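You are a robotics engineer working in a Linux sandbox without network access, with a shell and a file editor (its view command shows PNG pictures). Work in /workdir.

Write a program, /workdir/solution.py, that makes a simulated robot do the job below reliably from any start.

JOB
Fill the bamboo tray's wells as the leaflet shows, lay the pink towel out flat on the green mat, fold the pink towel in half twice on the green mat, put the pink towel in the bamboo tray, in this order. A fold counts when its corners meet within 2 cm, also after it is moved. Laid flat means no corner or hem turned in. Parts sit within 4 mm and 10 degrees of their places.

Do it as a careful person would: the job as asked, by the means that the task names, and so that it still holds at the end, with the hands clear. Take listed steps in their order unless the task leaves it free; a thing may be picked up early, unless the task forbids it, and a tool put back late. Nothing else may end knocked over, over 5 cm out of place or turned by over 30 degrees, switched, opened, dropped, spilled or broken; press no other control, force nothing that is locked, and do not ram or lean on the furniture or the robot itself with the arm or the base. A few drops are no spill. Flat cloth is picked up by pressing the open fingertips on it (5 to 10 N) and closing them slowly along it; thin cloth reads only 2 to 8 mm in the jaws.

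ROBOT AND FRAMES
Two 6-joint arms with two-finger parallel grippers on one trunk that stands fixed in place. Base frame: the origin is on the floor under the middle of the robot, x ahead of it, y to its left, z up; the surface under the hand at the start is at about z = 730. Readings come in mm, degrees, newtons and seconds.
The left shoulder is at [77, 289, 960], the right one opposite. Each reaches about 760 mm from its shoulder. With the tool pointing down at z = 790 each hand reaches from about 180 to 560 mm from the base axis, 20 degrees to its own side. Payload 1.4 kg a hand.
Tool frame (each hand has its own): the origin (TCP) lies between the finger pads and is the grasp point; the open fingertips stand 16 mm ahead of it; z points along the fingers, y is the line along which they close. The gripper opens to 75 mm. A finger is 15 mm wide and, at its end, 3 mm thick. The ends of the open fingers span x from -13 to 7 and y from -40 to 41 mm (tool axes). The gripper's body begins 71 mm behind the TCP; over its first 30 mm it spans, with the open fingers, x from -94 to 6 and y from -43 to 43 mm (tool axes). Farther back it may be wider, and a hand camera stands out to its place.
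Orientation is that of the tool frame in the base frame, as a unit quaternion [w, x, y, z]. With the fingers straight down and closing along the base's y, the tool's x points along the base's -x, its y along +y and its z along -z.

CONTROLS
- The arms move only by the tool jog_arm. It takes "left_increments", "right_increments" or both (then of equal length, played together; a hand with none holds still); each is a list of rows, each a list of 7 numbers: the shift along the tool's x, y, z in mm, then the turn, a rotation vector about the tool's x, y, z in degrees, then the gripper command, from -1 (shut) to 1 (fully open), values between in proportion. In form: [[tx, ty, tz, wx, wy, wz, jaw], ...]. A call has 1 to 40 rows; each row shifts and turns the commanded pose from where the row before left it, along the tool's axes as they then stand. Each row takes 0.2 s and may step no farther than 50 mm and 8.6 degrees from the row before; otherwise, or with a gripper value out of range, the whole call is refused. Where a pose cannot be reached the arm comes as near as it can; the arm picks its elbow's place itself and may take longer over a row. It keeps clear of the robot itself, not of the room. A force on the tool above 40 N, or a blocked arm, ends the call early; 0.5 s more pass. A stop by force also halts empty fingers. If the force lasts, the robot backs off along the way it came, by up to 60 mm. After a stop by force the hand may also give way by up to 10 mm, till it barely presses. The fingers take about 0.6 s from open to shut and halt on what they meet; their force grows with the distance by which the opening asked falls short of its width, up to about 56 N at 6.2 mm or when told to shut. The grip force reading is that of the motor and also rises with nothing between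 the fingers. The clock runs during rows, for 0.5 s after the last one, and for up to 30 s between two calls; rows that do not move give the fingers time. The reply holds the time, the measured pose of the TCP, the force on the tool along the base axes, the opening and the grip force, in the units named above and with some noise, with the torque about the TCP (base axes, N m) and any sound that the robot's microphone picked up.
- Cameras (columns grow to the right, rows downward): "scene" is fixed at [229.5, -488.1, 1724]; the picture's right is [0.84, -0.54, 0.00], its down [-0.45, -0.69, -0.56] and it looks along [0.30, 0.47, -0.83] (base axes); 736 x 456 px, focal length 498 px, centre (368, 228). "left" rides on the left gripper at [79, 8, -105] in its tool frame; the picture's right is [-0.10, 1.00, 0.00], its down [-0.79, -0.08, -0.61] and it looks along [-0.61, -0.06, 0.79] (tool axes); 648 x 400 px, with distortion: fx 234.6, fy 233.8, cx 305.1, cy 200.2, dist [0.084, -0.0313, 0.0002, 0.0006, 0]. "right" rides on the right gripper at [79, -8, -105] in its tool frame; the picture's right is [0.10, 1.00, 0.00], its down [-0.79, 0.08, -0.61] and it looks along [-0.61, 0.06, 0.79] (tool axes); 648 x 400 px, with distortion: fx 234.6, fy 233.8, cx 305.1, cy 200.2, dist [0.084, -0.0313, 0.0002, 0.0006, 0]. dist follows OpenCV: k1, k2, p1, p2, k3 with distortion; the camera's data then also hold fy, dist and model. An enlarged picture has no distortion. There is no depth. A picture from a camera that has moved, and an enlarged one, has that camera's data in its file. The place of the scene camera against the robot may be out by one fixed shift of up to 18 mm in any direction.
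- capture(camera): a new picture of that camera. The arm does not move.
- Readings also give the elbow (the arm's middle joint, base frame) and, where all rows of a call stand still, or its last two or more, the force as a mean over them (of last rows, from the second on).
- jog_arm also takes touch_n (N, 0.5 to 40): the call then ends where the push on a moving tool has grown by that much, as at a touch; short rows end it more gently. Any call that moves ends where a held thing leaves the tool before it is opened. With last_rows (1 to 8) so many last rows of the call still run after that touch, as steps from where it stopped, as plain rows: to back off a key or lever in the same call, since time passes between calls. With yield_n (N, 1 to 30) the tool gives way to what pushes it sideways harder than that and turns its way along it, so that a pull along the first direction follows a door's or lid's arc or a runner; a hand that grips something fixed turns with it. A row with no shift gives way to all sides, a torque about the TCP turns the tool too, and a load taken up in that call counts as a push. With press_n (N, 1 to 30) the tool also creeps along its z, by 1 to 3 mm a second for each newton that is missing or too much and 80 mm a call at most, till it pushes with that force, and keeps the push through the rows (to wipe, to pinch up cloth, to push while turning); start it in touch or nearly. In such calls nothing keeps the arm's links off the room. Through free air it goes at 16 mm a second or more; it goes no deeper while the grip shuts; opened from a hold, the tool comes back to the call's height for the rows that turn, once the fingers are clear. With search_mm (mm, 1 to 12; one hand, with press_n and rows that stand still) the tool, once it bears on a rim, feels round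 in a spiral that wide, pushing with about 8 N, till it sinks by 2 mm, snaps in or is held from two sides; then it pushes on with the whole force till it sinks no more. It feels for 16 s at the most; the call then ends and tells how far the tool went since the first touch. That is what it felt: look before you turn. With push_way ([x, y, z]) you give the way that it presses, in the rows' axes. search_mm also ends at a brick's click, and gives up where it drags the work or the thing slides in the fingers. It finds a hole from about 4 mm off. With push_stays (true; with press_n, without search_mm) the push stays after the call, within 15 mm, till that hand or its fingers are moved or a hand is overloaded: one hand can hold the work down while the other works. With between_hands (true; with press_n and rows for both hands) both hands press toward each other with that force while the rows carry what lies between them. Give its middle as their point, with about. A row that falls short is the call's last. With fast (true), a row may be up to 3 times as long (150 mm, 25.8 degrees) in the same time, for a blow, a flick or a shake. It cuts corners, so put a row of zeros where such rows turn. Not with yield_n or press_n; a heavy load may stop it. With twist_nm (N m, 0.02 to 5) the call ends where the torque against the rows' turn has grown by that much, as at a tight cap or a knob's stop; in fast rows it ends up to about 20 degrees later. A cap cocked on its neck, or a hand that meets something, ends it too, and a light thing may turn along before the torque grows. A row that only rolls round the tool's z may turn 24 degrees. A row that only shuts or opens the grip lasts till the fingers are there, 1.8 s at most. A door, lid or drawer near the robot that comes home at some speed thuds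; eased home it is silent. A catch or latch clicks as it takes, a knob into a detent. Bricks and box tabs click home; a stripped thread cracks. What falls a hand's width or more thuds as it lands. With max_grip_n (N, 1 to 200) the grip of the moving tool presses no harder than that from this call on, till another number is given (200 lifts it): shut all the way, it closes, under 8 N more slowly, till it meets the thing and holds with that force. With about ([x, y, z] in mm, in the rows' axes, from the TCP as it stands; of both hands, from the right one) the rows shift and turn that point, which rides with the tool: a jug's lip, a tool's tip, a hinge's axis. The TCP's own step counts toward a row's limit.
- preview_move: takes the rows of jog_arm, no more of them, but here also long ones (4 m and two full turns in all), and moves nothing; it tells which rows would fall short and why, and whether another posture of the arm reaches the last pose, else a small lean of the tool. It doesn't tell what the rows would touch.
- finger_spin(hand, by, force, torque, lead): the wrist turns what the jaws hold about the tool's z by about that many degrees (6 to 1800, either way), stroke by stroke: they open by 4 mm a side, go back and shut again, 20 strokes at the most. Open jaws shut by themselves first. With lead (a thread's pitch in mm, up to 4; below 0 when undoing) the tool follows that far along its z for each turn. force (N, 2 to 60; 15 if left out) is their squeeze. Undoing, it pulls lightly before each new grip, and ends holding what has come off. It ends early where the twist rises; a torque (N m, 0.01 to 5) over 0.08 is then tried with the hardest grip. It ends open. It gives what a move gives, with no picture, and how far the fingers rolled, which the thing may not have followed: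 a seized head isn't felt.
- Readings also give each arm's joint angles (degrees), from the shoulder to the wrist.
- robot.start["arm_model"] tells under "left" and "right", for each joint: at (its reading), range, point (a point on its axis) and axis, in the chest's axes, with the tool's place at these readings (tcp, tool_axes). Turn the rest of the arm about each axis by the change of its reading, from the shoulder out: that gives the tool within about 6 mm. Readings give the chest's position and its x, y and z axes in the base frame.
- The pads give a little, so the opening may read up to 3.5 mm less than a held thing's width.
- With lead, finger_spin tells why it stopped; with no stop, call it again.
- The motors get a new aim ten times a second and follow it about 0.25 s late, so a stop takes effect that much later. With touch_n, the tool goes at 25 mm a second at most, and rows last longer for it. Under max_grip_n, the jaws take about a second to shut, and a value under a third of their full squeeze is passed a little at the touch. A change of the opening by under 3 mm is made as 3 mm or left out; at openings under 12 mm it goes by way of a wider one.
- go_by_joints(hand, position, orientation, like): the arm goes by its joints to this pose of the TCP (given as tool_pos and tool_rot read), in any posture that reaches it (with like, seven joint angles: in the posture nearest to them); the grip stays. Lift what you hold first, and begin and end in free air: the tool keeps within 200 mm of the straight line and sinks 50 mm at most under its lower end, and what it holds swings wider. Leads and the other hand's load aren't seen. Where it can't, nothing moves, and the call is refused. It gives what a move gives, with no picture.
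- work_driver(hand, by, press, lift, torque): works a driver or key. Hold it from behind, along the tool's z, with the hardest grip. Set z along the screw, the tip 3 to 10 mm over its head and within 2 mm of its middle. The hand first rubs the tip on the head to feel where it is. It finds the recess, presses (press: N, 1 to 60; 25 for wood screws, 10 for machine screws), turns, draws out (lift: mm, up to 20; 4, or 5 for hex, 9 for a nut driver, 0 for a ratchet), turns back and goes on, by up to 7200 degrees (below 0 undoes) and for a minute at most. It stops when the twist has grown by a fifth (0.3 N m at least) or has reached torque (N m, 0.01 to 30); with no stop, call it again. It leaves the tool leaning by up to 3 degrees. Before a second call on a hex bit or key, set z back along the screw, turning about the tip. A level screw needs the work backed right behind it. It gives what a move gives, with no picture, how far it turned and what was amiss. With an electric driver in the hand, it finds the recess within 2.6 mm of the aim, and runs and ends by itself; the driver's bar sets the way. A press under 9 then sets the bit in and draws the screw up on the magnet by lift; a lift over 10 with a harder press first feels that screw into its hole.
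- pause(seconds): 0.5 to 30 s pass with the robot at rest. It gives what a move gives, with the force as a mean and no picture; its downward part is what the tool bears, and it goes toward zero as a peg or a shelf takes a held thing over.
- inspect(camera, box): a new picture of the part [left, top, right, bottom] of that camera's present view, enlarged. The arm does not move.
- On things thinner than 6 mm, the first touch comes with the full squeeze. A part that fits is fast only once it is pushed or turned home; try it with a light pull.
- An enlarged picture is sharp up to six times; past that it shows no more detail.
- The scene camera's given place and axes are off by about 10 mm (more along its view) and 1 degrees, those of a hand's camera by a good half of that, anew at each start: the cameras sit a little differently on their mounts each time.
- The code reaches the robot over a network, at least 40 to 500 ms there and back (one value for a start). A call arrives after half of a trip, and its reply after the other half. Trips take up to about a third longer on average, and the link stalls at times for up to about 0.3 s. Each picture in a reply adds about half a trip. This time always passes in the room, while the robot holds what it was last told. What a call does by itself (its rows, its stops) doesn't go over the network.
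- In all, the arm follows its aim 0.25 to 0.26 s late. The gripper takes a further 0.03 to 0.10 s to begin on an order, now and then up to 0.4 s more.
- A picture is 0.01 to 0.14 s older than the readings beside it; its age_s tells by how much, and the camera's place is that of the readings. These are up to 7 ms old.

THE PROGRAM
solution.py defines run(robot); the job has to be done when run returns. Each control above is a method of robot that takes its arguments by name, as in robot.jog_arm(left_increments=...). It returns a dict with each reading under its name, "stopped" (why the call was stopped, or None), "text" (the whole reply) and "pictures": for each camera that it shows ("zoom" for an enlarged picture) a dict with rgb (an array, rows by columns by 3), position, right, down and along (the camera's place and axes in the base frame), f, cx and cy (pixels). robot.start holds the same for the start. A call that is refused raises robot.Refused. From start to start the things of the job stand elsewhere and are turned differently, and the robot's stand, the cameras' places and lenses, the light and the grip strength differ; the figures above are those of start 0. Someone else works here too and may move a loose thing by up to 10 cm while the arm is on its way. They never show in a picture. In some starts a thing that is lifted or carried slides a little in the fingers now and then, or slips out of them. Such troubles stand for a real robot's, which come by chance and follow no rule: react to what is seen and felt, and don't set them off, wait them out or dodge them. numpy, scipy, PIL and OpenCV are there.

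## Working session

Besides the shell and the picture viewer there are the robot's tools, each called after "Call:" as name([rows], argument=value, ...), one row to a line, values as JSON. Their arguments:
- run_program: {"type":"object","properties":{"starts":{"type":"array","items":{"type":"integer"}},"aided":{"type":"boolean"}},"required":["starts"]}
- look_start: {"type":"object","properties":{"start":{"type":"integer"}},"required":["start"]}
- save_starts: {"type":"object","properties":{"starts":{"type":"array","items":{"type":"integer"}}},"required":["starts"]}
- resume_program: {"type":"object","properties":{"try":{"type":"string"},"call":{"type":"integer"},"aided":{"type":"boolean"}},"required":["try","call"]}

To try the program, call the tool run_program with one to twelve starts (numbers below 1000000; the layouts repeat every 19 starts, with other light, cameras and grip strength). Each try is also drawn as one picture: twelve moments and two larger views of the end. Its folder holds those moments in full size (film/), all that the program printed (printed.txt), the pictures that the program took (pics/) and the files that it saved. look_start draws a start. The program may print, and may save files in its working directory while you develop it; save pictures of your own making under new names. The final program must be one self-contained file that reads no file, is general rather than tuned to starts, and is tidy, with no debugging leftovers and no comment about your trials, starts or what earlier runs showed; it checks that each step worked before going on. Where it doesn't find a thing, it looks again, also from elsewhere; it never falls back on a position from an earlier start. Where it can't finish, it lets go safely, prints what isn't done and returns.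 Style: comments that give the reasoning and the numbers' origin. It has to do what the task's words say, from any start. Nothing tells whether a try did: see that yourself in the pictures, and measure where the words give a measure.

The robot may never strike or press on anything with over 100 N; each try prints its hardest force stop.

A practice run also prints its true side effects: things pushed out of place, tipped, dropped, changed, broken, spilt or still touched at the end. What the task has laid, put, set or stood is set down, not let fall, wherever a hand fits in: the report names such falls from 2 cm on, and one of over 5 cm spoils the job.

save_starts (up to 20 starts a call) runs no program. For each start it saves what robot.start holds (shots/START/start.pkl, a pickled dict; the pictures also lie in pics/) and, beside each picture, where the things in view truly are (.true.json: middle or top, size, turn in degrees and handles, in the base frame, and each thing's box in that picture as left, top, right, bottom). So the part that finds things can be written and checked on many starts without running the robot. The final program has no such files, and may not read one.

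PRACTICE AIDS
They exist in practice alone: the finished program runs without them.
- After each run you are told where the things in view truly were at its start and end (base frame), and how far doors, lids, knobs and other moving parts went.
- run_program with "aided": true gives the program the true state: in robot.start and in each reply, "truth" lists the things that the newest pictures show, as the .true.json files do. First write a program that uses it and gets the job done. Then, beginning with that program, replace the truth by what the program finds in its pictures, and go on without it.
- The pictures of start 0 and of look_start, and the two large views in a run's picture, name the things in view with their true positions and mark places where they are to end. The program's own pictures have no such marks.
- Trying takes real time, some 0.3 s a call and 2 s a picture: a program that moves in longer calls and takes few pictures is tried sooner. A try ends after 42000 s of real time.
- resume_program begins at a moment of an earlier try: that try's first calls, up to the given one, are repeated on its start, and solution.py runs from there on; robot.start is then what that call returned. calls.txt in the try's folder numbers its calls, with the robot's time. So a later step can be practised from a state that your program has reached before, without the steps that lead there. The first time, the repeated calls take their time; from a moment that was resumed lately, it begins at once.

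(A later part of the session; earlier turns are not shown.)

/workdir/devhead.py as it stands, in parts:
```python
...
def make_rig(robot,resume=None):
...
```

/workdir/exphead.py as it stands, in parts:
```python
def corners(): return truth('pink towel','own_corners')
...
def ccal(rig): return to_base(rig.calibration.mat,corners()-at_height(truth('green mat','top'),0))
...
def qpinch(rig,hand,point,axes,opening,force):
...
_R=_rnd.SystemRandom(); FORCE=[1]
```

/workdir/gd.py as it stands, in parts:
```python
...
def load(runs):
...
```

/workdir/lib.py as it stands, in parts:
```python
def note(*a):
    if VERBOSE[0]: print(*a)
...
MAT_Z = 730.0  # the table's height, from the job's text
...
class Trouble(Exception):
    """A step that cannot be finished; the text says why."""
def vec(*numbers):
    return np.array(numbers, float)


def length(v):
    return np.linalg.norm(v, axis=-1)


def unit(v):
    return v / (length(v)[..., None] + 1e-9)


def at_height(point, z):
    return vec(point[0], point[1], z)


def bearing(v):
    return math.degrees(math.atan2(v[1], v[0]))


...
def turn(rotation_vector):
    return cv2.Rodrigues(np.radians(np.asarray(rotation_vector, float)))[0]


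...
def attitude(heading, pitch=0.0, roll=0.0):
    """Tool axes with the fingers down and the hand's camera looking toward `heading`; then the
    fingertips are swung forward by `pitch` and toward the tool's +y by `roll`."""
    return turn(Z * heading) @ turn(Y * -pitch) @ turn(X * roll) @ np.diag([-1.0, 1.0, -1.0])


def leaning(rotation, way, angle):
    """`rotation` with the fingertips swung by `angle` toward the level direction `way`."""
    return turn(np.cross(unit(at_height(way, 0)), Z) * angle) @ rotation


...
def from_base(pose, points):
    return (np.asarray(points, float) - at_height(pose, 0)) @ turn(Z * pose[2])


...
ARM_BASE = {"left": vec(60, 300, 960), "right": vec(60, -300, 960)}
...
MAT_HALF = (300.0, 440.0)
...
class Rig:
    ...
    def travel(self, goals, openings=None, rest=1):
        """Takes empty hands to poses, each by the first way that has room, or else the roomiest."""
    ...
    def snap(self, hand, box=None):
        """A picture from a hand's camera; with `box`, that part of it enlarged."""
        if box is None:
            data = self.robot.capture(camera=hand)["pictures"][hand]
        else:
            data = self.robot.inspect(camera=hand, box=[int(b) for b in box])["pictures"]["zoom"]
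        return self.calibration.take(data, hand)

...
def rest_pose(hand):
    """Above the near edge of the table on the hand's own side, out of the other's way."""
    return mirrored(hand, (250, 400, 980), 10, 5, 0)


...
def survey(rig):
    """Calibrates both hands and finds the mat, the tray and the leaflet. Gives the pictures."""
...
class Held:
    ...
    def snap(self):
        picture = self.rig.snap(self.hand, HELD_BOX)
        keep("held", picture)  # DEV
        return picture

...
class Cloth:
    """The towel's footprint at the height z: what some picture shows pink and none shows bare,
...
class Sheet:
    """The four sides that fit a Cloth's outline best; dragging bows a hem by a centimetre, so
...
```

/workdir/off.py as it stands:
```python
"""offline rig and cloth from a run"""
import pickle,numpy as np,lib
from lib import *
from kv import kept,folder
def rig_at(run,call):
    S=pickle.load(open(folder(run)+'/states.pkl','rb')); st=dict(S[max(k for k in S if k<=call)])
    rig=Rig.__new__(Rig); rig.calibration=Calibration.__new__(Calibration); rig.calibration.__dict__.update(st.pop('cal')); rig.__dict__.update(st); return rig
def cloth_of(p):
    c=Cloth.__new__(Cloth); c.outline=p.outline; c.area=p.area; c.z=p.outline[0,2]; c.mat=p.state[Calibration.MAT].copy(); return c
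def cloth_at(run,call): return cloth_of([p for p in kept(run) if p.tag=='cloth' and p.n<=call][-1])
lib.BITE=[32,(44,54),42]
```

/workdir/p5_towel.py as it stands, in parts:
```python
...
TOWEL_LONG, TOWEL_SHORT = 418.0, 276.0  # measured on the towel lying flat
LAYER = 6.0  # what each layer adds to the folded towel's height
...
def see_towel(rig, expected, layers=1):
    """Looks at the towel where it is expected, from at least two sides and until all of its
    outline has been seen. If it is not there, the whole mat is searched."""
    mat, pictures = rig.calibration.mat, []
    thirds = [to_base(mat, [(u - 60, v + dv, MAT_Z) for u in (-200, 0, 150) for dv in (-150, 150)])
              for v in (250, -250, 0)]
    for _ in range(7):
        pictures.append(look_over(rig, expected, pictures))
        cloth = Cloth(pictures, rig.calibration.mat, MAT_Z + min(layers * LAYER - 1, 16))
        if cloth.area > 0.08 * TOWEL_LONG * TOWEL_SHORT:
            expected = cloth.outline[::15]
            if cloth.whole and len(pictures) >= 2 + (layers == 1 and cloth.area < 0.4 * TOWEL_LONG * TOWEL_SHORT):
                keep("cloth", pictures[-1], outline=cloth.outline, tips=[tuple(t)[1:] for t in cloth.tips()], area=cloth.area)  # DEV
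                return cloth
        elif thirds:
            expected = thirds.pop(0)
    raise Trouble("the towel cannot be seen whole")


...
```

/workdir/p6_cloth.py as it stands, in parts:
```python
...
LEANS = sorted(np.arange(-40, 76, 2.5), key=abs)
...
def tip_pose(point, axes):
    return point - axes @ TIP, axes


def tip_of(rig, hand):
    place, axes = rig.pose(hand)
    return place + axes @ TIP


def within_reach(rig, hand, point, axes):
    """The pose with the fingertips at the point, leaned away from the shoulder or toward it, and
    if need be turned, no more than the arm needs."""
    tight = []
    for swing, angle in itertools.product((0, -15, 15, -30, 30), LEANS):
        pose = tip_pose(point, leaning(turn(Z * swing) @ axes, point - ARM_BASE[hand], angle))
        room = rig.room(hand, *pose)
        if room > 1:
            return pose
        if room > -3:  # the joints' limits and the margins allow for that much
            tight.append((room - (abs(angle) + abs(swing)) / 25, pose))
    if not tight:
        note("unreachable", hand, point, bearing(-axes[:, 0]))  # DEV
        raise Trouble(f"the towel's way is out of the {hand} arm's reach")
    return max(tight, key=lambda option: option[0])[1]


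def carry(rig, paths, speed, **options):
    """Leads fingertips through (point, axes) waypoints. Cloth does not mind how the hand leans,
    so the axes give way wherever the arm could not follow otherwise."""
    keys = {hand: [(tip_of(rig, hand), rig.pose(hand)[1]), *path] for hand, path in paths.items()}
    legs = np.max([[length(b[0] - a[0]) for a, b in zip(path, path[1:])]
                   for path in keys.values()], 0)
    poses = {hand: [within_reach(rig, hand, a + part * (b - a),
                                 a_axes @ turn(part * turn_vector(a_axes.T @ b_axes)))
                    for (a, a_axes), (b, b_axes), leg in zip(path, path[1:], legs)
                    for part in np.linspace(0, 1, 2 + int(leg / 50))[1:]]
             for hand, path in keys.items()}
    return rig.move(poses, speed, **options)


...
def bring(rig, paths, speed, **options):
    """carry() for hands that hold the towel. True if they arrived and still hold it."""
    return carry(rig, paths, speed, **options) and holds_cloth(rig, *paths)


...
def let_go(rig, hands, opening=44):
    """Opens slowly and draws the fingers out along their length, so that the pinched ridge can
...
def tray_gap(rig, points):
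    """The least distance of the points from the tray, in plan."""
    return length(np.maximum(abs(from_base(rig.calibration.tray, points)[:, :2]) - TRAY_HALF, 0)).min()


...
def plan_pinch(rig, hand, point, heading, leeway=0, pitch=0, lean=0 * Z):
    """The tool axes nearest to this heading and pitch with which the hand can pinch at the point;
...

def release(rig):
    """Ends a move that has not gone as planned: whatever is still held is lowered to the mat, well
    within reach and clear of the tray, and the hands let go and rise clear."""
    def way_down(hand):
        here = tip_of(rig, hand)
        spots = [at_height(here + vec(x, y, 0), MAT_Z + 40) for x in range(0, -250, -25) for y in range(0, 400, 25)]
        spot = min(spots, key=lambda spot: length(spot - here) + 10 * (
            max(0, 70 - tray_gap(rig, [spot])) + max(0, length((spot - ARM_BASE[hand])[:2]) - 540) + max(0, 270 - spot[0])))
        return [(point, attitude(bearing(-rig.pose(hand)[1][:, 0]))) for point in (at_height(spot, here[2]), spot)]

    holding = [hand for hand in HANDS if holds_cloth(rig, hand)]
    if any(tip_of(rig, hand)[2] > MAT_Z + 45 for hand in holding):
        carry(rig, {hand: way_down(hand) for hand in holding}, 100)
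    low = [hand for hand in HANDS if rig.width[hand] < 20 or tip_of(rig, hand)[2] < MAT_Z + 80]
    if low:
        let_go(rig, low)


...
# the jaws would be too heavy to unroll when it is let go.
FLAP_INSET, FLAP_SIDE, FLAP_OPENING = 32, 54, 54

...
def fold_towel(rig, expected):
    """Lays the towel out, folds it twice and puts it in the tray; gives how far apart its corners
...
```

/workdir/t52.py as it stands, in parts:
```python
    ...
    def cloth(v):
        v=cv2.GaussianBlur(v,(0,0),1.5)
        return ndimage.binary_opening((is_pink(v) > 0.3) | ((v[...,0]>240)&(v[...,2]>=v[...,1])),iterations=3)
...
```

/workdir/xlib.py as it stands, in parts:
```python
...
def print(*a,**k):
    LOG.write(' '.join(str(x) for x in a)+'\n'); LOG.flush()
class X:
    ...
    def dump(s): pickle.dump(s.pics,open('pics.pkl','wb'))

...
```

```bash
cd /workdir && cat exphead.py; python qs.py 104 | cut -c1-420
```

```text
def corners(): return truth('pink towel','own_corners')
def tw(tag):
    if not _D['truth']: return
    C=corners(); note('TOWEL',tag,C.round().astype(int).tolist(),truth('pink towel','lies_open'),'top',truth('pink towel','top_z'),'sides',[int(length(C[i]-C[(i+1)%4])) for i in range(4)],[int(length(C[i]-C[i+2])) for i in range(2)])
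def shot(rig,tag,P=None,rad=330):
    scene(rig,tag,corners().mean(0) if P is None else P,rad); tw(tag)
def ccal(rig): return to_base(rig.calibration.mat,corners()-at_height(truth('green mat','top'),0))
def own(rig,hand,tag): keep(tag,rig.snap(hand,(145,50,465,250)))
def park(rig,h): rig.travel({h:mirrored(h,(330,300,1230),0,45,0)})
NAMES=['base coat bottle','colour coat bottle','gloss coat bottle','nail oil bottle','sanding block']
USE_TRUTH=[False]
def dev_in_tray(rig,name):
    """true place of a thing, carried over to the calibration's frame by way of the tray"""
    T=truth('bamboo tray'); tp=vec(T[0],T[1],float(truth('bamboo tray','yaw')))
    for t in _D['truth']:
        if t['name']=='bamboo tray' and 'centre' in t: tp[2]=t['yaw']
    return to_base(rig.calibration.tray,from_base(tp,truth(name)))
def dev_spots(rig,spots,first=0):
    if not _D['truth'] or any(truth(n) is None for n in NAMES): return spots
    tr=[dev_in_tray(rig,n)-37*Z for n in NAMES[first:first+len(spots)]]
    note('SPOTERR',[((f-t)[:2].round().astype(int).tolist(),round(float(s),2)) for (f,s),t in zip(spots,tr)])
    return [(at_height(t,ground_at(rig.calibration.tray,t)),1) for t in tr] if USE_TRUTH[0] else spots
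def dev_held(rig,held,tag,number=None,look=False):
    f=held.foot(); s=''; t=''
    if number is not None: s=(f-well_of(rig.calibration,number))@turn(Z*rig.calibration.tray[2])
    if look and _D['truth']:
        n=NAMES[PARTS.index(held.part)]
        t=('true centre-model',(dev_in_tray(rig,n)-37*Z-f)@rig.pose(held.hand)[1],'tilt',truth(n,'tilt'))
    note('HELD',tag,'w',rig.width[held.hand],held.foot_in_tool if tag=='gripped' else s,'F',rig.reply.get(held.hand+'_ft_force'),*t)
def variant(**d):
    L=open('/workdir/queue.txt').read().strip().split('\n'); open('/workdir/queue.txt','w').write('\n'.join(L[1:]))
    v=eval('dict('+L[0]+')'); note('VAR',v); d.update(v); return type('V',(),d)
def old(rig): rig.calibration.empty_wells=set(range(5)); rig.standing=[(0,0,*TRAY_HALF)]
def quad(tag,ref=0,order=(0,3,2,1),way=Y):
    """corners from bottom to top: (along way, across, height)"""
    C=corners(); s=np.cross(way,Z); P=C[:,:2]; mx=max(length(P[i]-P[j]) for i in range(4) for j in range(4))
    note('Q',tag,*[(int(round((C[k]-C[ref])@way)),int(round((C[k]-C[ref])@s)),int(C[k][2]-730)) for k in order],'max',int(round(mx)),'ref',C[ref][:2].round())
def dev_quad(tag,way):
    if not _D['truth']: return
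    C=corners(); o=np.argsort(C[:,2]); s=np.cross(way,Z); P=C[:,:2]; mx=max(length(P[i]-P[j]) for i in range(4) for j in range(4))
    note('Q',tag,*[(int(round((C[k]-C[o[0]])@way)),int(round((C[k]-C[o[0]])@s)),int(C[k][2]-730)) for k in o],'max',int(round(mx)))
def dev_pinch(rig,hand,tag,p):
    s=''
    if tag=="shut": keep(tag,rig.snap(hand),tip=tip_of(rig,hand),width=rig.width[hand])
    if _D['truth'] and tag!='above':
        C=ccal(rig); t=tip_of(rig,hand); A=rig.pose(hand)[1]; h=unit(at_height(-A[:,0],0))
        for k in np.argsort(length(C-t))[:2]:
            if length(C[k]-t)<170: s+=f' c{k}'+str(vec((C[k]-t)@h,(C[k]-t)@np.cross(Z,h),C[k][2]-730).round())
    if tag!='above': note('PINCH',hand,tag,tip_of(rig,hand)-p,'w',rig.width[hand],s)
def dev_hang(rig):
    for hand in HANDS:
        keep('hang',rig.snap(hand),tip=tip_of(rig,hand),width=rig.width[hand])
    if not _D['truth']: return True
    for hand in HANDS:
        C=ccal(rig); t=tip_of(rig,hand)
        note('HANG',hand,*[f'c{k}'+str((C[k]-t).round())+f' {length(C[k]-t):.0f}' for k in np.argsort(length(C-t))[:2]])
    return True
def dev_sheet(rig,done,cloth,sh):
    note('SHEET',done,'area',int(cloth.area/1000),'L',sh.lengths.round(),'W',sh.widths.round(),'gaps',sh.gaps.ravel().round(),'wav',round(float(sh.waviness),1),'mid',sh.middle[:2].round(),'dir',round(bearing(sh.along)))
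    if not _D['truth']: return
    tw('seen'); C=corners()
    if done==1:
        for k in np.argsort(C[:,2])[:4]:
            j=min((j for j in range(4) if j!=k),key=lambda j:length(C[j]-C[k]))
            if (C[j][2],j)>(C[k][2],k): note('F1',round(float((C[j]-C[k])@sh.along)),round(float((C[j]-C[k])@sh.across)))
    if done>=2: dev_quad('seen',sh.along)
def dev_look(rig,tag,along,hand='left'):
    if _D['truth']: keep(tag,rig.snap(hand),tip=tip_of(rig,hand),width=rig.width[hand]); dev_quad(tag,along)
def dev_end(rig,strip,guess,seen,swing):
    if not _D['truth']: return
    C=ccal(rig); A=np.stack([strip.along,strip.across]).T; _KEPT[-1].update(tag='end',tip=tip_of(rig,'left'),width=rig.width['left'])
    note('END','drag',(strip.corners[1,0]-seen)@strip.along,'w',rig.width['left'],'seen-guess',(seen-guess)@A,'swing',swing,'true-seen',[((C[k]-seen)@A).round() for k in np.argsort(C[:,2])[:2]])
def qpinch(rig,hand,point,axes,opening,force):
    rig.travel({hand: tip_pose(point + 60 * Z, axes)}, {hand: opening})
    above = tip_pose(point + (18 + 10 * abs(axes[2, 0]) + opening / 2 * abs(axes[2, 1])) * Z, axes)
    rig.move({hand: [above]}, 120, {hand: opening}); rig.settle({hand: above}, within=1.5, tries=2)
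    for _ in range(4):
        before = tip_of(rig, hand)[2]
        press_down(rig, hand, force, [opening] * 8)
        if tip_of(rig, hand)[2] > before - 1.5 or tip_of(rig, hand)[2] < MAT_Z + 2: break
    openings = np.linspace(opening, 0, 9)[1:]
    while len(openings) and not press_down(rig, hand, force, openings):
        openings = openings[1:][openings[1:] < rig.width[hand] - 2]
def dev_regrip(rig,hand,force):
    g=lambda:(rig.width[hand],rig.reply[hand+'_gripper_force'])
    if rig.width[hand]<1 or g()[1]>30: return
    a=g(); rig.grip({hand:0},max_grip_n=45); b=g(); c=None
    if b[1]<30:
        rig.grip({hand:0},max_grip_n=200); press_down(rig,hand,force,[14,0,0]); c=g()
    note('REGRIP',a,b,c)
def dev_fold(rig,tag):
    if not _D['truth']: return True
    C=ccal(rig); s=''
    for h in HANDS:
        t=tip_of(rig,h); ks=[k for k in range(4) if (C[k][1]>C[:,1].mean())==(h=='left')]
        if tag=='hang': _D[h]=sorted(ks,key=lambda k:length(C[k]-t))
        a,b=_D[h]; s+=f' | {h[0]} w{rig.width[h]} '+(f'held{(C[a]-t).round()} ' if tag in('hang','down') else '')+(f'top-bot {(C[a]-C[b])[:2].round()} z{C[a][2]-730:.0f},{C[b][2]-730:.0f}' if tag in('down','free') else f'low{(C[b]-730*Z).round()}')
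    note('FOLD',tag,s)
    if hasattr(rig,'scene0') and tag in _D.get('show',()): scene(rig,tag,at_height(C.mean(0),780),300)
    return True
def dev_below(rig,below):
    if _D['truth']: note('BELOW',*[None if below[h] is None else (below[h]-ccal(rig)[_D[h][1]]).round() for h in HANDS])
def dev_span(rig,tag):
    note('SPAN',tag,length(tip_of(rig,'left')-tip_of(rig,'right')),*[(rig.width[h],rig.reply[h+'_gripper_force'],rig.reply[h+'_ft_force'][1]) for h in HANDS]); tw(tag); return True
def dev_f1(rig,tag):
    note('LEAN',*[round(float(np.degrees(np.arcsin(-rig.pose(h)[1][0,2])))) for h in HANDS])

def dev_true_gap():
    if not _D['truth']: return None
    P=corners()[:,:2]; return max(length(a-b) for a in P for b in P)
def last_cloth(run,call,rig):
    K=_pk.load(open(f'/workdir/runs/{run}/kept.pkl','rb')); d=[k for k in K if k['tag']=='cloth' and k['n']<=call][-1]
    c=Cloth.__new__(Cloth); c.outline=d['outline']; c.area=d['area']; c.z=d['outline'][0,2]; c.mat=rig.calibration.mat.copy(); return c
def layers(): 
    if 'order' not in _D: _D['order']=np.argsort(corners()[:,2])
    return _D['order']
def lq(tag,way):
    C=corners(); o=layers(); s=np.cross(way,Z); P=C[:,:2]; mx=max(length(P[i]-P[j]) for i in range(4) for j in range(4))
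    note('Q',tag,*[(int(round((C[k]-C[o[0]])@way)),int(round((C[k]-C[o[0]])@s)),int(C[k][2]-730)) for k in o],'max',int(round(mx)))

import random as _rnd
_R=_rnd.SystemRandom(); FORCE=[1]
4_59 34 T 64 O(75,27) 110 O 111 I 113* |F 10,-11 5,-6 d15 |U 5,-6 -2,-14 -16,-9 m21 g12.5 ||undo3.8 57 O 61 I 111 Oslip 61 H 50 O 74 I 108 O 112* |F -1,-10 5,-6 d16 |U -2,-10 -13,-19 -23,-14 m27 g7.4 |B -2,-9 -14,-19 -33,-16 m37 |T 5,-9 -12,-15 -25,-13 m30 g2.9
4_61 34 T 63 rim rim rim 65 O 114 O 115* |F 3,-13 6,-6 d18 BACK6.7 d17 |U 3,-13 10,-13 -3,-9 m16 g-0.1 ||undo3.3 51 O 65 I 79 O 88 I 114* |F 3,-7 -2,-6 d18 BACK7.6 d5 |U -34,11 -41,5 -19,2 m41 g17.0 |B -35,10 -42,3 -26,0 m42 |T -30,13 -38,3 -18,3 m38 g2.6
4_64 30 T 64 O 115* |F 6,-10 8,-7 d13 |U 5,-9 -1,-7 -9,-2 m16 g7.0 ||undo5.2 55 O 59 I 54 H 49 I 75 O 71 I 113* |F 0,18 3,-14 d18 BACK8.8 d15 |U 2,19 11,3 -1,16 m19 g16.3 |B 2,19 10,1 -5,11 m19 |T 14,25 22,9 10,20 m28 g4.7
4_65 34 T 60 O 114 I 112* |F -14,17 -15,41 d12 |U -13,17 -2,1 -16,43 m46 g2.4 ||undo3.1 47 H 54 I 78 H 46 O 75 H 50 O 83 H 46 O 113* I 112* |F 2,-5 -3,-15 d14 |U -3,-15 -10,-12 -69,-1 m69 |B -2,-15 -9,-13 -18,-12 m22 |T 12,-6 0,-7 -6,-6 m18 |B 10,-9 -2,-7 -8,-5 m18 rim |B 10,-9 -2,-7 -8,-4 m18 rim |B 10,-9 -2,-7 -8,-4 m18 rim |B 10,-9 -2,-7 -8,-4 m18 rim |B 10,-9 -2,-7 -8,-5 m18 rim |B 10,-9 -2,-7 -8,-4 m18 rim |B 10
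4_67 35 T 56 O 109 O 116* |F 7,-4 9,-8 d16 |U 6,-3 -6,-11 -12,-6 m18 g18.3 ||undo3.7 48 I 113* |F 5,-9 8,-11 d14 |U 7,-8 -2,-19 -9,-13 m19 g10.0 |B 6,-8 -3,-21 -15,-15 m23 |T 7,-5 -6,-22 -12,-11 m23 g3.1
4_68
4_69 32 T 57 H 47 H 34 T 23 T 25 T 37 T 27 T 31 T 28 T 24 T 30 T 24 T 33 T 23 T 27 T 37 T 33 T 60 I 105 O 111* |F 2,-14 0,-7 d17 |U 0,-6 -2,0 -9,10 m18 |B 0,-6 -2,-1 -15,7 m20 |T 13,-2 6,4 1,8 m16 g1.6
4_70 30 T 59 O(27,50) 109 O 111 111 O 112 I 91 H 51 O 89 I 110 O 116* |F 1,-9 7,-4 d13 |U 1,-8 3,-9 -14,-11 m18 g15.0 |B 0,-8 2,-11 -17,-12 m21 |T 10,-12 5,-17 -10,-15 m20 g2.4
4_71 32 T 62 O 107 I 113* |F 4,-10 4,-5 d13 |U 4,-9 -1,-11 -11,-8 m15 g13.5 ||undo4.8 47 I 65 I(27,100) 100 O 116* |F 4,-11 3,-8 d15 |U 3,-7 -8,3 1,-3 m14 g13.8 |B 2,-8 -16,0 -1,-5 m20 |T 16,1 11,-5 -3,-11 m22 g4.2
4_73 29 T 54 O 115* |F 4,-10 8,-6 d14 |U 4,-10 -2,-13 -9,-11 m14 g12.0 ||undo5.0 48 I 63 I 66 I(27,100) 92 I 115* |F 7,-9 5,-8 d15 |U 5,-8 -5,-10 -11,-2 m17 g15.8 |B 6,-8 -5,-10 -13,-4 m19 |T 9,-8 1,-16 -8,-15 m18 g3.2
4_75 35 T 63 O 116* |F 2,-7 8,-2 d16 |U 2,-7 -10,-12 -15,-8 m17 g2.7 ||undo5.0 51 O 65 O(100,27) 61 I 81 O 87 I(27,50) 115* |F -1,-5 5,-7 d15 |U 0,-5 9,-3 -6,5 m17 g-0.7 |B -1,-5 6,-3 -13,1 m20 |T 6,0 12,1 -4,11 m19 g2.1
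4_77 28 T 63 O 115* |F 3,-9 6,-6 d19 BACK7.1 d8 |U 3,-9 24,-3 11,-3 m24 g9.0 ||undo4.1 54 O 64 65 I 113* |F -7,-26 -1,-8 d16 |U -1,-8 17,6 -1,16 m24 ||undo4.1 52 O 59 H 26 T 32 T 26 T 45 O 68 O(100,100) 65 I 72 H 42 O 74 I 68 O 70 H 47 H
```

```bash
cd /workdir && grep -n -B12 -A8 "TROUBLE" runs/106_start103/log.txt | cut -c1-260 | head -60; sed -n 1,40p p2_see.py
```

```text
81-#61 104s   jog 1  r [354.1, 1.9, 764.3] F[0.0, 0.7, 0.7] w34.3 g0.0 
82-#62 106s   jog 8 {'press_n': 8, 'push_way': [0.261, -0.001, 0.965]} r [352.4, -0.7, 751.6] F[-0.9, 0.2, 12.1] w34.1 g0.0 
83-#63 108s   jog 8 {'press_n': 8, 'push_way': [0.258, 0.005, 0.966]} r [352.6, -0.3, 752.3] F[-1.2, -0.8, 8.9] w34.1 g0.1 
84-#63 108s PINCH right pressed [-0.4 -0.5  9.4] w 34.1  c2[-21. -37.   8.]
85-#64 116s   jog 8 {'press_n': 8, 'push_way': [0.26, 0.002, 0.966]} r [356.1, 3.1, 751.6] F[0.4, -0.2, 8.9] w4.8 g12.0 
86-#65 116s PINCH right shut [3.3 3.1 8.8] w 4.8  c2[-11. -25.   7.]
87-#65 116s SPREAD True 326.0 (27, 27)
88-#66 118s   jog 6  l [601.5, 192.4, 780.7] F[3.1, -1.0, -2.1] w4.1 g16.8 r [354.8, 1.8, 787.8] F[1.0, 0.7, -1.1] w4.6 g11.1 
89-#67 124s   jog 28  l [253.0, 485.7, 1042.1] F[2.5, -0.4, 1.8] w3.6 g14.3 r [251.2, 154.9, 1034.0] F[2.0, 5.4, 0.9] w4.6 g10.8 
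90-#67 124s SPAN hang 327.7 (3.6, 14.3, -0.4) (4.6, 10.8, 5.4)
91-#67 124s TOWEL hang [[230, 517, 765], [268, 124, 775], [257, 162, 981], [273, 494, 1012]] 0.14 top 1028.0 sides [394, 209, 333, 251] [416, 439]
92-#67 124s unreachable right [572.3 149.9 746. ] -0.2
93:#67 124s TROUBLE the towel's way is out of the right arm's reach
94-#68 131s   jog 40  l [256.8, 483.2, 809.7] F[-1.7, -4.6, 0.7] w3.6 g14.2 r [254.3, 146.0, 801.5] F[2.1, 5.6, -2.0] w4.3 g9.6 ["right hand out of reach, approached as far as the arm can: row 30 (row 30: the arm would meet the robot's body; short by 3.0 mm an
95-#69 132s   jog 2  l [257.3, 483.2, 807.5] F[-0.3, -2.5, 0.5] w3.6 g14.3 r [254.5, 146.2, 801.5] F[0.9, 5.0, -0.6] w4.3 g9.6 
96-#70 134s   jog 3  l [260.9, 493.2, 805.7] F[-2.3, -1.6, 1.0] w43.7 g0.1 r [251.9, 139.0, 798.3] F[0.7, 1.9, -0.2] w44.4 g0.0 
97-#71 138s   jog 17  l [265.2, 496.5, 866.1] F[0.9, 1.1, -1.3] w43.7 g0.1 r [248.0, 117.2, 858.4] F[1.0, 3.1, -0.6] w44.4 g0.0 
98-#72 140s   jog 5  l [264.7, 495.2, 941.2] F[1.0, 0.3, -1.8] w43.7 g0.0 r [248.6, 121.2, 930.8] F[0.3, -0.6, -2.0] w44.4 g0.0 
99-#73 144s   jog 21  l [263.6, 307.9, 1028.3] F[1.9, 0.1, 1.4] w74.6 g0.2 r [252.4, -407.0, 982.0] F[3.2, -0.2, 1.6] w44.4 g0.1 
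100-#74 144s observe 1 [140  46  32] 283 3.3
101-#75 147s   jog 9  l [341.7, 432.2, 967.8] F[-1.1, -1.4, -0.7] w74.6 g0.0 r [249.2, -406.3, 979.2] F[1.5, -0.9, 1.1] w44.4 g0.1 


# ---------------------------------------------------------------------------------------------
# Pictures and colours
# ---------------------------------------------------------------------------------------------

# Hulls in tool axes that hold a shut finger and the gripper's body as its own camera sees them.
FINGER_HULL = np.array([(8, -2, 18), (8, 6, 18), (-13, 6, 18), (8, -3, -71), (-94, -3, -71),
                        (8, 35, -60), (-40, 43, -60)], float)
BODY_HULL = np.array([(x, y, z) for x in (-94, 12) for y in (-62, 62) for z in (-62, -100)], float)


class Picture:
    """A picture, with the best known place and axes (right, down, along) of its camera."""

    def __init__(self, data, hand=None):
        self.rgb = cv2.GaussianBlur(np.asarray(data["rgb"], np.float32), (0, 0), 0.6)
        self.focal = vec(data["f"], data.get("fy", data["f"]))
        self.centre = vec(data["cx"], data["cy"])
        self.dist = data.get("dist")
        u, _, vt = np.linalg.svd(np.stack([data["right"], data["down"], data["along"]], 1))
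        self.place, self.axes = vec(*data["position"]), u @ vt
        self.hand = hand
        self.size = vec(self.rgb.shape[1], self.rgb.shape[0])

    def project(self, points):
        """Pixels of the points; what is behind or far beside the camera lands off the picture."""
        local = (points - self.place) @ self.axes
        xy = local[..., :2] / np.maximum(local[..., 2:], 1e-3)
        if self.dist is not None:
            k1, k2 = self.dist[:2]
            r2 = np.minimum((xy**2).sum(-1, keepdims=True), 2.9)  # the polynomial folds beyond
            xy = xy * (1 + k1 * r2 + k2 * r2**2)
        return np.clip(xy * self.focal + self.centre, -1e4, 1e4)

    def rays(self, pixels):
        xy = seen = (np.asarray(pixels, float) - self.centre) / self.focal
        if self.dist is not None:
            k1, k2 = self.dist[:2]
            for _ in range(8):
```

```bash
cd /workdir && cat > t94.py <<'E'
import pickle,numpy as np
from lib import *
np.set_printoptions(suppress=True,linewidth=200,precision=1)
R=pickle.load(open('flips.pkl','rb'))
for key,ok,way in(('U2','outU',None),('T2','outT',None)):
  rows=[]
  for d in R:
    if key not in d: continue
    C=d[key][d['idx']]; c=Cloth.__new__(Cloth); c.outline=d[ok]
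    w=C.mean(0)-c.outline.mean(0); w[2]=0
    sh=Sheet(c,unit(w))
    if abs(sh.along@unit(w))<0.6: continue
    A=np.stack([sh.along,sh.across]).T
    q=(C-sh.corners[0,0])@A
    rows.append([*(q[:,0]),sh.lengths[0],sh.lengths[1],*q[:,1],sh.widths[1]])
  a=np.array(rows); m=(abs(a[:,:4]-np.median(a[:,:4],0)).max(1)<30); a=a[m]
  print(key,len(a),'l1+l4',np.median(a[:,0]+a[:,3]),np.percentile(a[:,0]+a[:,3],[5,25,75,95]),'l2+l3',np.median(a[:,1]+a[:,2]),np.percentile(a[:,1]+a[:,2],[5,25,75,95]))
  print(' L',np.percentile(a[:,4],[5,25,50,75,95]),'L-lmax',np.percentile(a[:,4]-a[:,:4].max(1),[5,25,50,75,95]))
  for nm,y in(('L3-L1',a[:,2]-a[:,0]),('L4-L1',a[:,3]-a[:,0])):
    X=np.c_[np.ones(len(a)),a[:,4],a[:,3]-a[:,:4].max(1)]; b=np.linalg.lstsq(X,y,rcond=None)[0]; print(' ',nm,b.round(2),'sd',np.std(y),'res',np.std(y-X@b))
E
python t94.py; cat t89.py gd.py | head -70
```

```text
U2 104 l1+l4 407.1559785488532 [396.5 404.  409.8 415.8] l2+l3 420.6394555283654 [410.4 416.1 423.9 429.2]
 L [208.7 212.1 216.1 221.2 228.8] L-lmax [-3.4 -1.3  1.3  2.9  5.1]
  L3-L1 [-275.4    1.3    0.2] sd 10.87939123733175 res 7.14478411811921
  L4-L1 [-214.2    1.     1.1] sd 8.97356429057883 res 5.772526338542984
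T2 42 l1+l4 398.66288079951323 [384.  392.4 403.  409.9] l2+l3 416.97709878243484 [391.7 407.5 423.8 436.9]
 L [201.8 210.9 214.6 216.7 223.3] L-lmax [-3.4 -0.8  1.4  3.5  6.6]
  L3-L1 [-73.3   0.4   0.8] sd 8.696507522038361 res 7.44087750332476
  L4-L1 [-63.1   0.4   1.4] sd 9.168482451567984 res 5.7933065132722135
import pickle,time,lib
from off import *
S=pickle.load(open('gate.pkl','rb')); E=[]; lib._KEPT=[{}]; lib.dev_true_gap=lambda:0; V=[]
for s in S:
    rig=rig_at(s['run'].replace('_','_start'),s['n']-4)
    class P: pass
    pk=P(); pk.along=s['along']; pk.across=np.cross(pk.along,Z); pk.corners=np.zeros((2,2,3))+s['corner']+8*unit(pk.along-pk.across)
    def trav(goals,*a,**k): h=list(goals)[0]; V.append((h[0],(goals[h][0][2]-730).round()))
    rig.travel=trav; rig.look=lambda h:s['zT']; rig.close_up=lambda *a:s['zT']
    t=time.time(); E.append(corners_apart(rig,pk,s['floor'])-s['max'])
print(time.time()-t,np.round(E,1).tolist(),V,len(V))
"""gate dataset: list of dicts with views and true corners (bottom to top)"""
import kv,cv2,numpy as np,sys,glob,pickle
from lib import *
def tcorners(p):
    T={ (t['name'],k):t[k] for t in p.truth for k in t}
    return to_base(p.state[Calibration.MAT],np.array(T['pink towel','own_corners'],float)-at_height(T['green mat','top'],0))
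def load(runs):
    S=[]
    for f in sorted(sum((glob.glob(f'runs/{r}_*') for r in runs),[])):
        cur=None
        for p in kv.kept(f[5:]):
            if p.tag=='cloth': cur=None; out=p.outline
            if p.tag in('zT','zM','zB','zA'):
                if cur is None:
                    C=tcorners(p); cur=dict(run=f[5:8]+'_'+f[14:],n=p.n,C=C[np.argsort(C[:,2])],along=p.along,floor=p.floor,corner=p.corner,outline=out); S.append(cur)
                    cur['max']=max(length((a-b)[:2]) for a in C for b in C)
                p.truth=None; cur[p.tag]=p
    return S
if __name__=='__main__':
    S=load(sys.argv[1:]); pickle.dump(S,open('gate.pkl','wb')); print(len(S),[(s['run'],round(s['max']),''.join(k[1] for k in s if k[0]=='z'),s['floor']>731) for s in S])
```

```bash
cd /workdir && cp p6_cloth.py p6_106.txt && python - <<'E'
import re
s=open('p6_cloth.py').read()
old=s[s.index('def within_reach'):s.index('def carry(rig')]
new='''def within_reach(rig, hand, point, axes):
    """The pose with the fingertips at the point, leaned away from the shoulder or toward it, and
    if need be turned, no more than the arm needs. As a last resort it stops short of the point."""
    easy = ARM_BASE[hand] + 380 * unit(at_height(point - ARM_BASE[hand], 0))  # mid-way in its reach
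    for short in (0, 12, 25, 50):
        tight, place = [], point + short * unit(at_height(easy - point, 0))
        for swing, angle in itertools.product((0, -15, 15, -30, 30), LEANS):
            pose = tip_pose(place, leaning(turn(Z * swing) @ axes, point - ARM_BASE[hand], angle))
            room = rig.room(hand, *pose)
            if room > 1:
                return pose
            if room > -3:  # the joints' limits and the margins allow for that much
                tight.append((room - (abs(angle) + abs(swing)) / 25, pose))
        if tight:
            return max(tight, key=lambda option: option[0])[1]
        note("unreachable", hand, point, short)  # DEV
    raise Trouble(f"the towel's way is out of the {hand} arm's reach")


'''
s=s.replace(old,new)
old=s[s.index('def release(rig)'):s.index('    holding = [hand')]
new='''def release(rig):
    """Ends a move that has not gone as planned: whatever is still held is lowered to the mat, and
    the hands let go and rise clear. The place for that is within reach, clear of the tray, and so
    far from the mat's near edge that the towel cannot slide off the table there."""
    def awkward(hand, spot):
        return (max(0, 70 - tray_gap(rig, [spot])) + max(0, length((spot - ARM_BASE[hand])[:2]) - 540)
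                + max(0, 270 - spot[0], 130 - MAT_HALF[0] - from_base(rig.calibration.mat, spot)[0]))

    def way_down(hand):
        here = tip_of(rig, hand)
        spots = [at_height(here + vec(x, y, 0), MAT_Z + 40) for x in range(-250, 201, 25) for y in range(-100, 401, 25)]
        spot = min(spots, key=lambda spot: length(spot - here) + 10 * awkward(hand, spot))
        return [(point, attitude(bearing(-rig.pose(hand)[1][:, 0]))) for point in (at_height(spot, here[2]), spot)]

'''
s=s.replace(old,new)
s=s.replace("FLAP_INSET, FLAP_SIDE, FLAP_OPENING = 32, 54, 54","FLAP_INSET, FLAP_SIDE, FLAP_OPENING = 30, 60, 54")
open('p6_cloth.py','w').write(s)
s=open('p5_towel.py').read()
s=s.replace('''    for _ in range(7):
        pictures.append(look_over''','''    for looks_left in range(6, -1, -1):
        pictures.append(look_over''')
s=s.replace('''            if cloth.whole and len(pictures) >= 2 + (layers == 1 and cloth.area < 0.4 * TOWEL_LONG * TOWEL_SHORT):
''','''            heaped = layers == 1 and cloth.area < 0.4 * TOWEL_LONG * TOWEL_SHORT
            if (cloth.whole and len(pictures) >= 2 + heaped) or not looks_left:
''')
s=s.replace('''"the towel cannot be seen whole"''','''"the towel cannot be found"''')
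open('p5_towel.py','w').write(s)
E
cat > exp_samp.py <<'E'
MOST_MOVES=12
SAMP=[]
def fold_across(rig,cloth,strip):
    rig.travel({"right": rest_pose("right")})
    def now():
        rig.snap('left'); return ccal(rig)
    B=now(); bad=0
    while len(SAMP)<18 and _time.time()-_D['t0']<2300:
        e=-1 if len(SAMP)%2==0 else 1
        o=np.argsort(B[:,1]); al=unit(at_height(B[o[2:]].mean(0)-B[o[:2]].mean(0),0)); hem=np.cross(al,Z)
        here=o[:2] if e<0 else o[2:]; far=o[2:] if e<0 else o[:2]
        lens=[length(B[0]-B[1]),length(B[2]-B[3])] if length(B[0]-B[1])>300 else [length(B[0]-B[3]),length(B[1]-B[2])]
        if min(lens)<385 or length(B[here[0]]-B[here[1]])>30: note('SPOILT',lens); return True
        out=e*al; ref=at_height(B[here[0]],MAT_Z); ref=ref+max((B[here]-ref)@out)*out+min((B[here]-ref)@hem)*hem
        inset,opening,side=_R.uniform(28,40),_R.uniform(38,56),_R.uniform(46,58)
        if _R.random()<0.15: inset=_R.uniform(15,21)
        point=ref-inset*out+side*hem
        plan=plan_pinch(rig,'left',point,bearing(hem))
        if plan.cost==math.inf:
            note('NOPLAN',point); SAMP.append(None); continue
        qpinch(rig,'left',plan.point,plan.axes,opening,10); S=now(); t0=tip_of(rig,'left'); w0=rig.width['left']
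        start=at_height(t0,MAT_Z); axes=rig.pose('left')[1]; d=dict(B=B,S=S,t0=t0,w0=w0,here=here,far=far,out=out,hem=hem,opening=opening,inset=inset,side=side,point=point,lens=lens,e=e,g=rig.reply['left_gripper_force'])
        if w0>1:
            bring(rig,{'left':[(start-12*out+35*Z,axes),(start-70*out+88*Z,leaning(axes,out,16))]},90,rest=1)
            d.update(H=now(),t1=tip_of(rig,'left'),w1=rig.width['left'])
            carry(rig,{'left':[(start-12*out+45*Z,axes),(start+12*out+19*Z,leaning(axes,-out,20 if e>0 else 10))]},100)
        let_go(rig,['left']); B=now(); d['A']=B; SAMP.append(d); _pk.dump(SAMP,open('samp.pkl','wb'))
        note('SAMP',e,inset,opening,side,'drag',float((S[far]-d['B'][far]).mean(0)@out),'w',w0,d.get('w1'),np.round(lens))
    raise SystemError('enough')
def run(robot):
    rig=make_rig(robot); pictures=survey(rig); heap=Cloth(pictures,rig.calibration.mat,MAT_Z+LAYER); old(rig)
    try: fold_towel(rig,heap.outline[::15])
    except (Trouble,SystemError) as e: note('END',e)
E
cat build.py; python build.py exp_samp.py
```

```text
import sys,glob,re
mode=sys.argv[1] if len(sys.argv)>1 else 'dev'
parts=sorted(glob.glob('p[1-8]_*.py'))
body=''.join(open(p).read() for p in parts)
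if mode=='final':
    src=open('p0_doc.py').read()+body+open('p9_run.py').read()
    src=''.join(l for l in src.splitlines(True) if not l.rstrip().endswith('# DEV'))
else:
    src=open('devhead.py').read()+body+open('exphead.py').read()+open('p9_run.py' if mode=='dev' else mode).read()
    src+='''
_run=run
def run(robot):
    try: _run(robot)
    except Exception as e: note(_tb.format_exc()); print('EXC',repr(e)[:200])
    finally: finish()
'''
open('solution.py','w').write(src); compile(src,'solution.py','exec')
open('lib.py','w').write('def note(*a):\n    if VERBOSE[0]: print(*a)\nVERBOSE=[0]\ndef keep(*a,**k): pass\n'+body)
```

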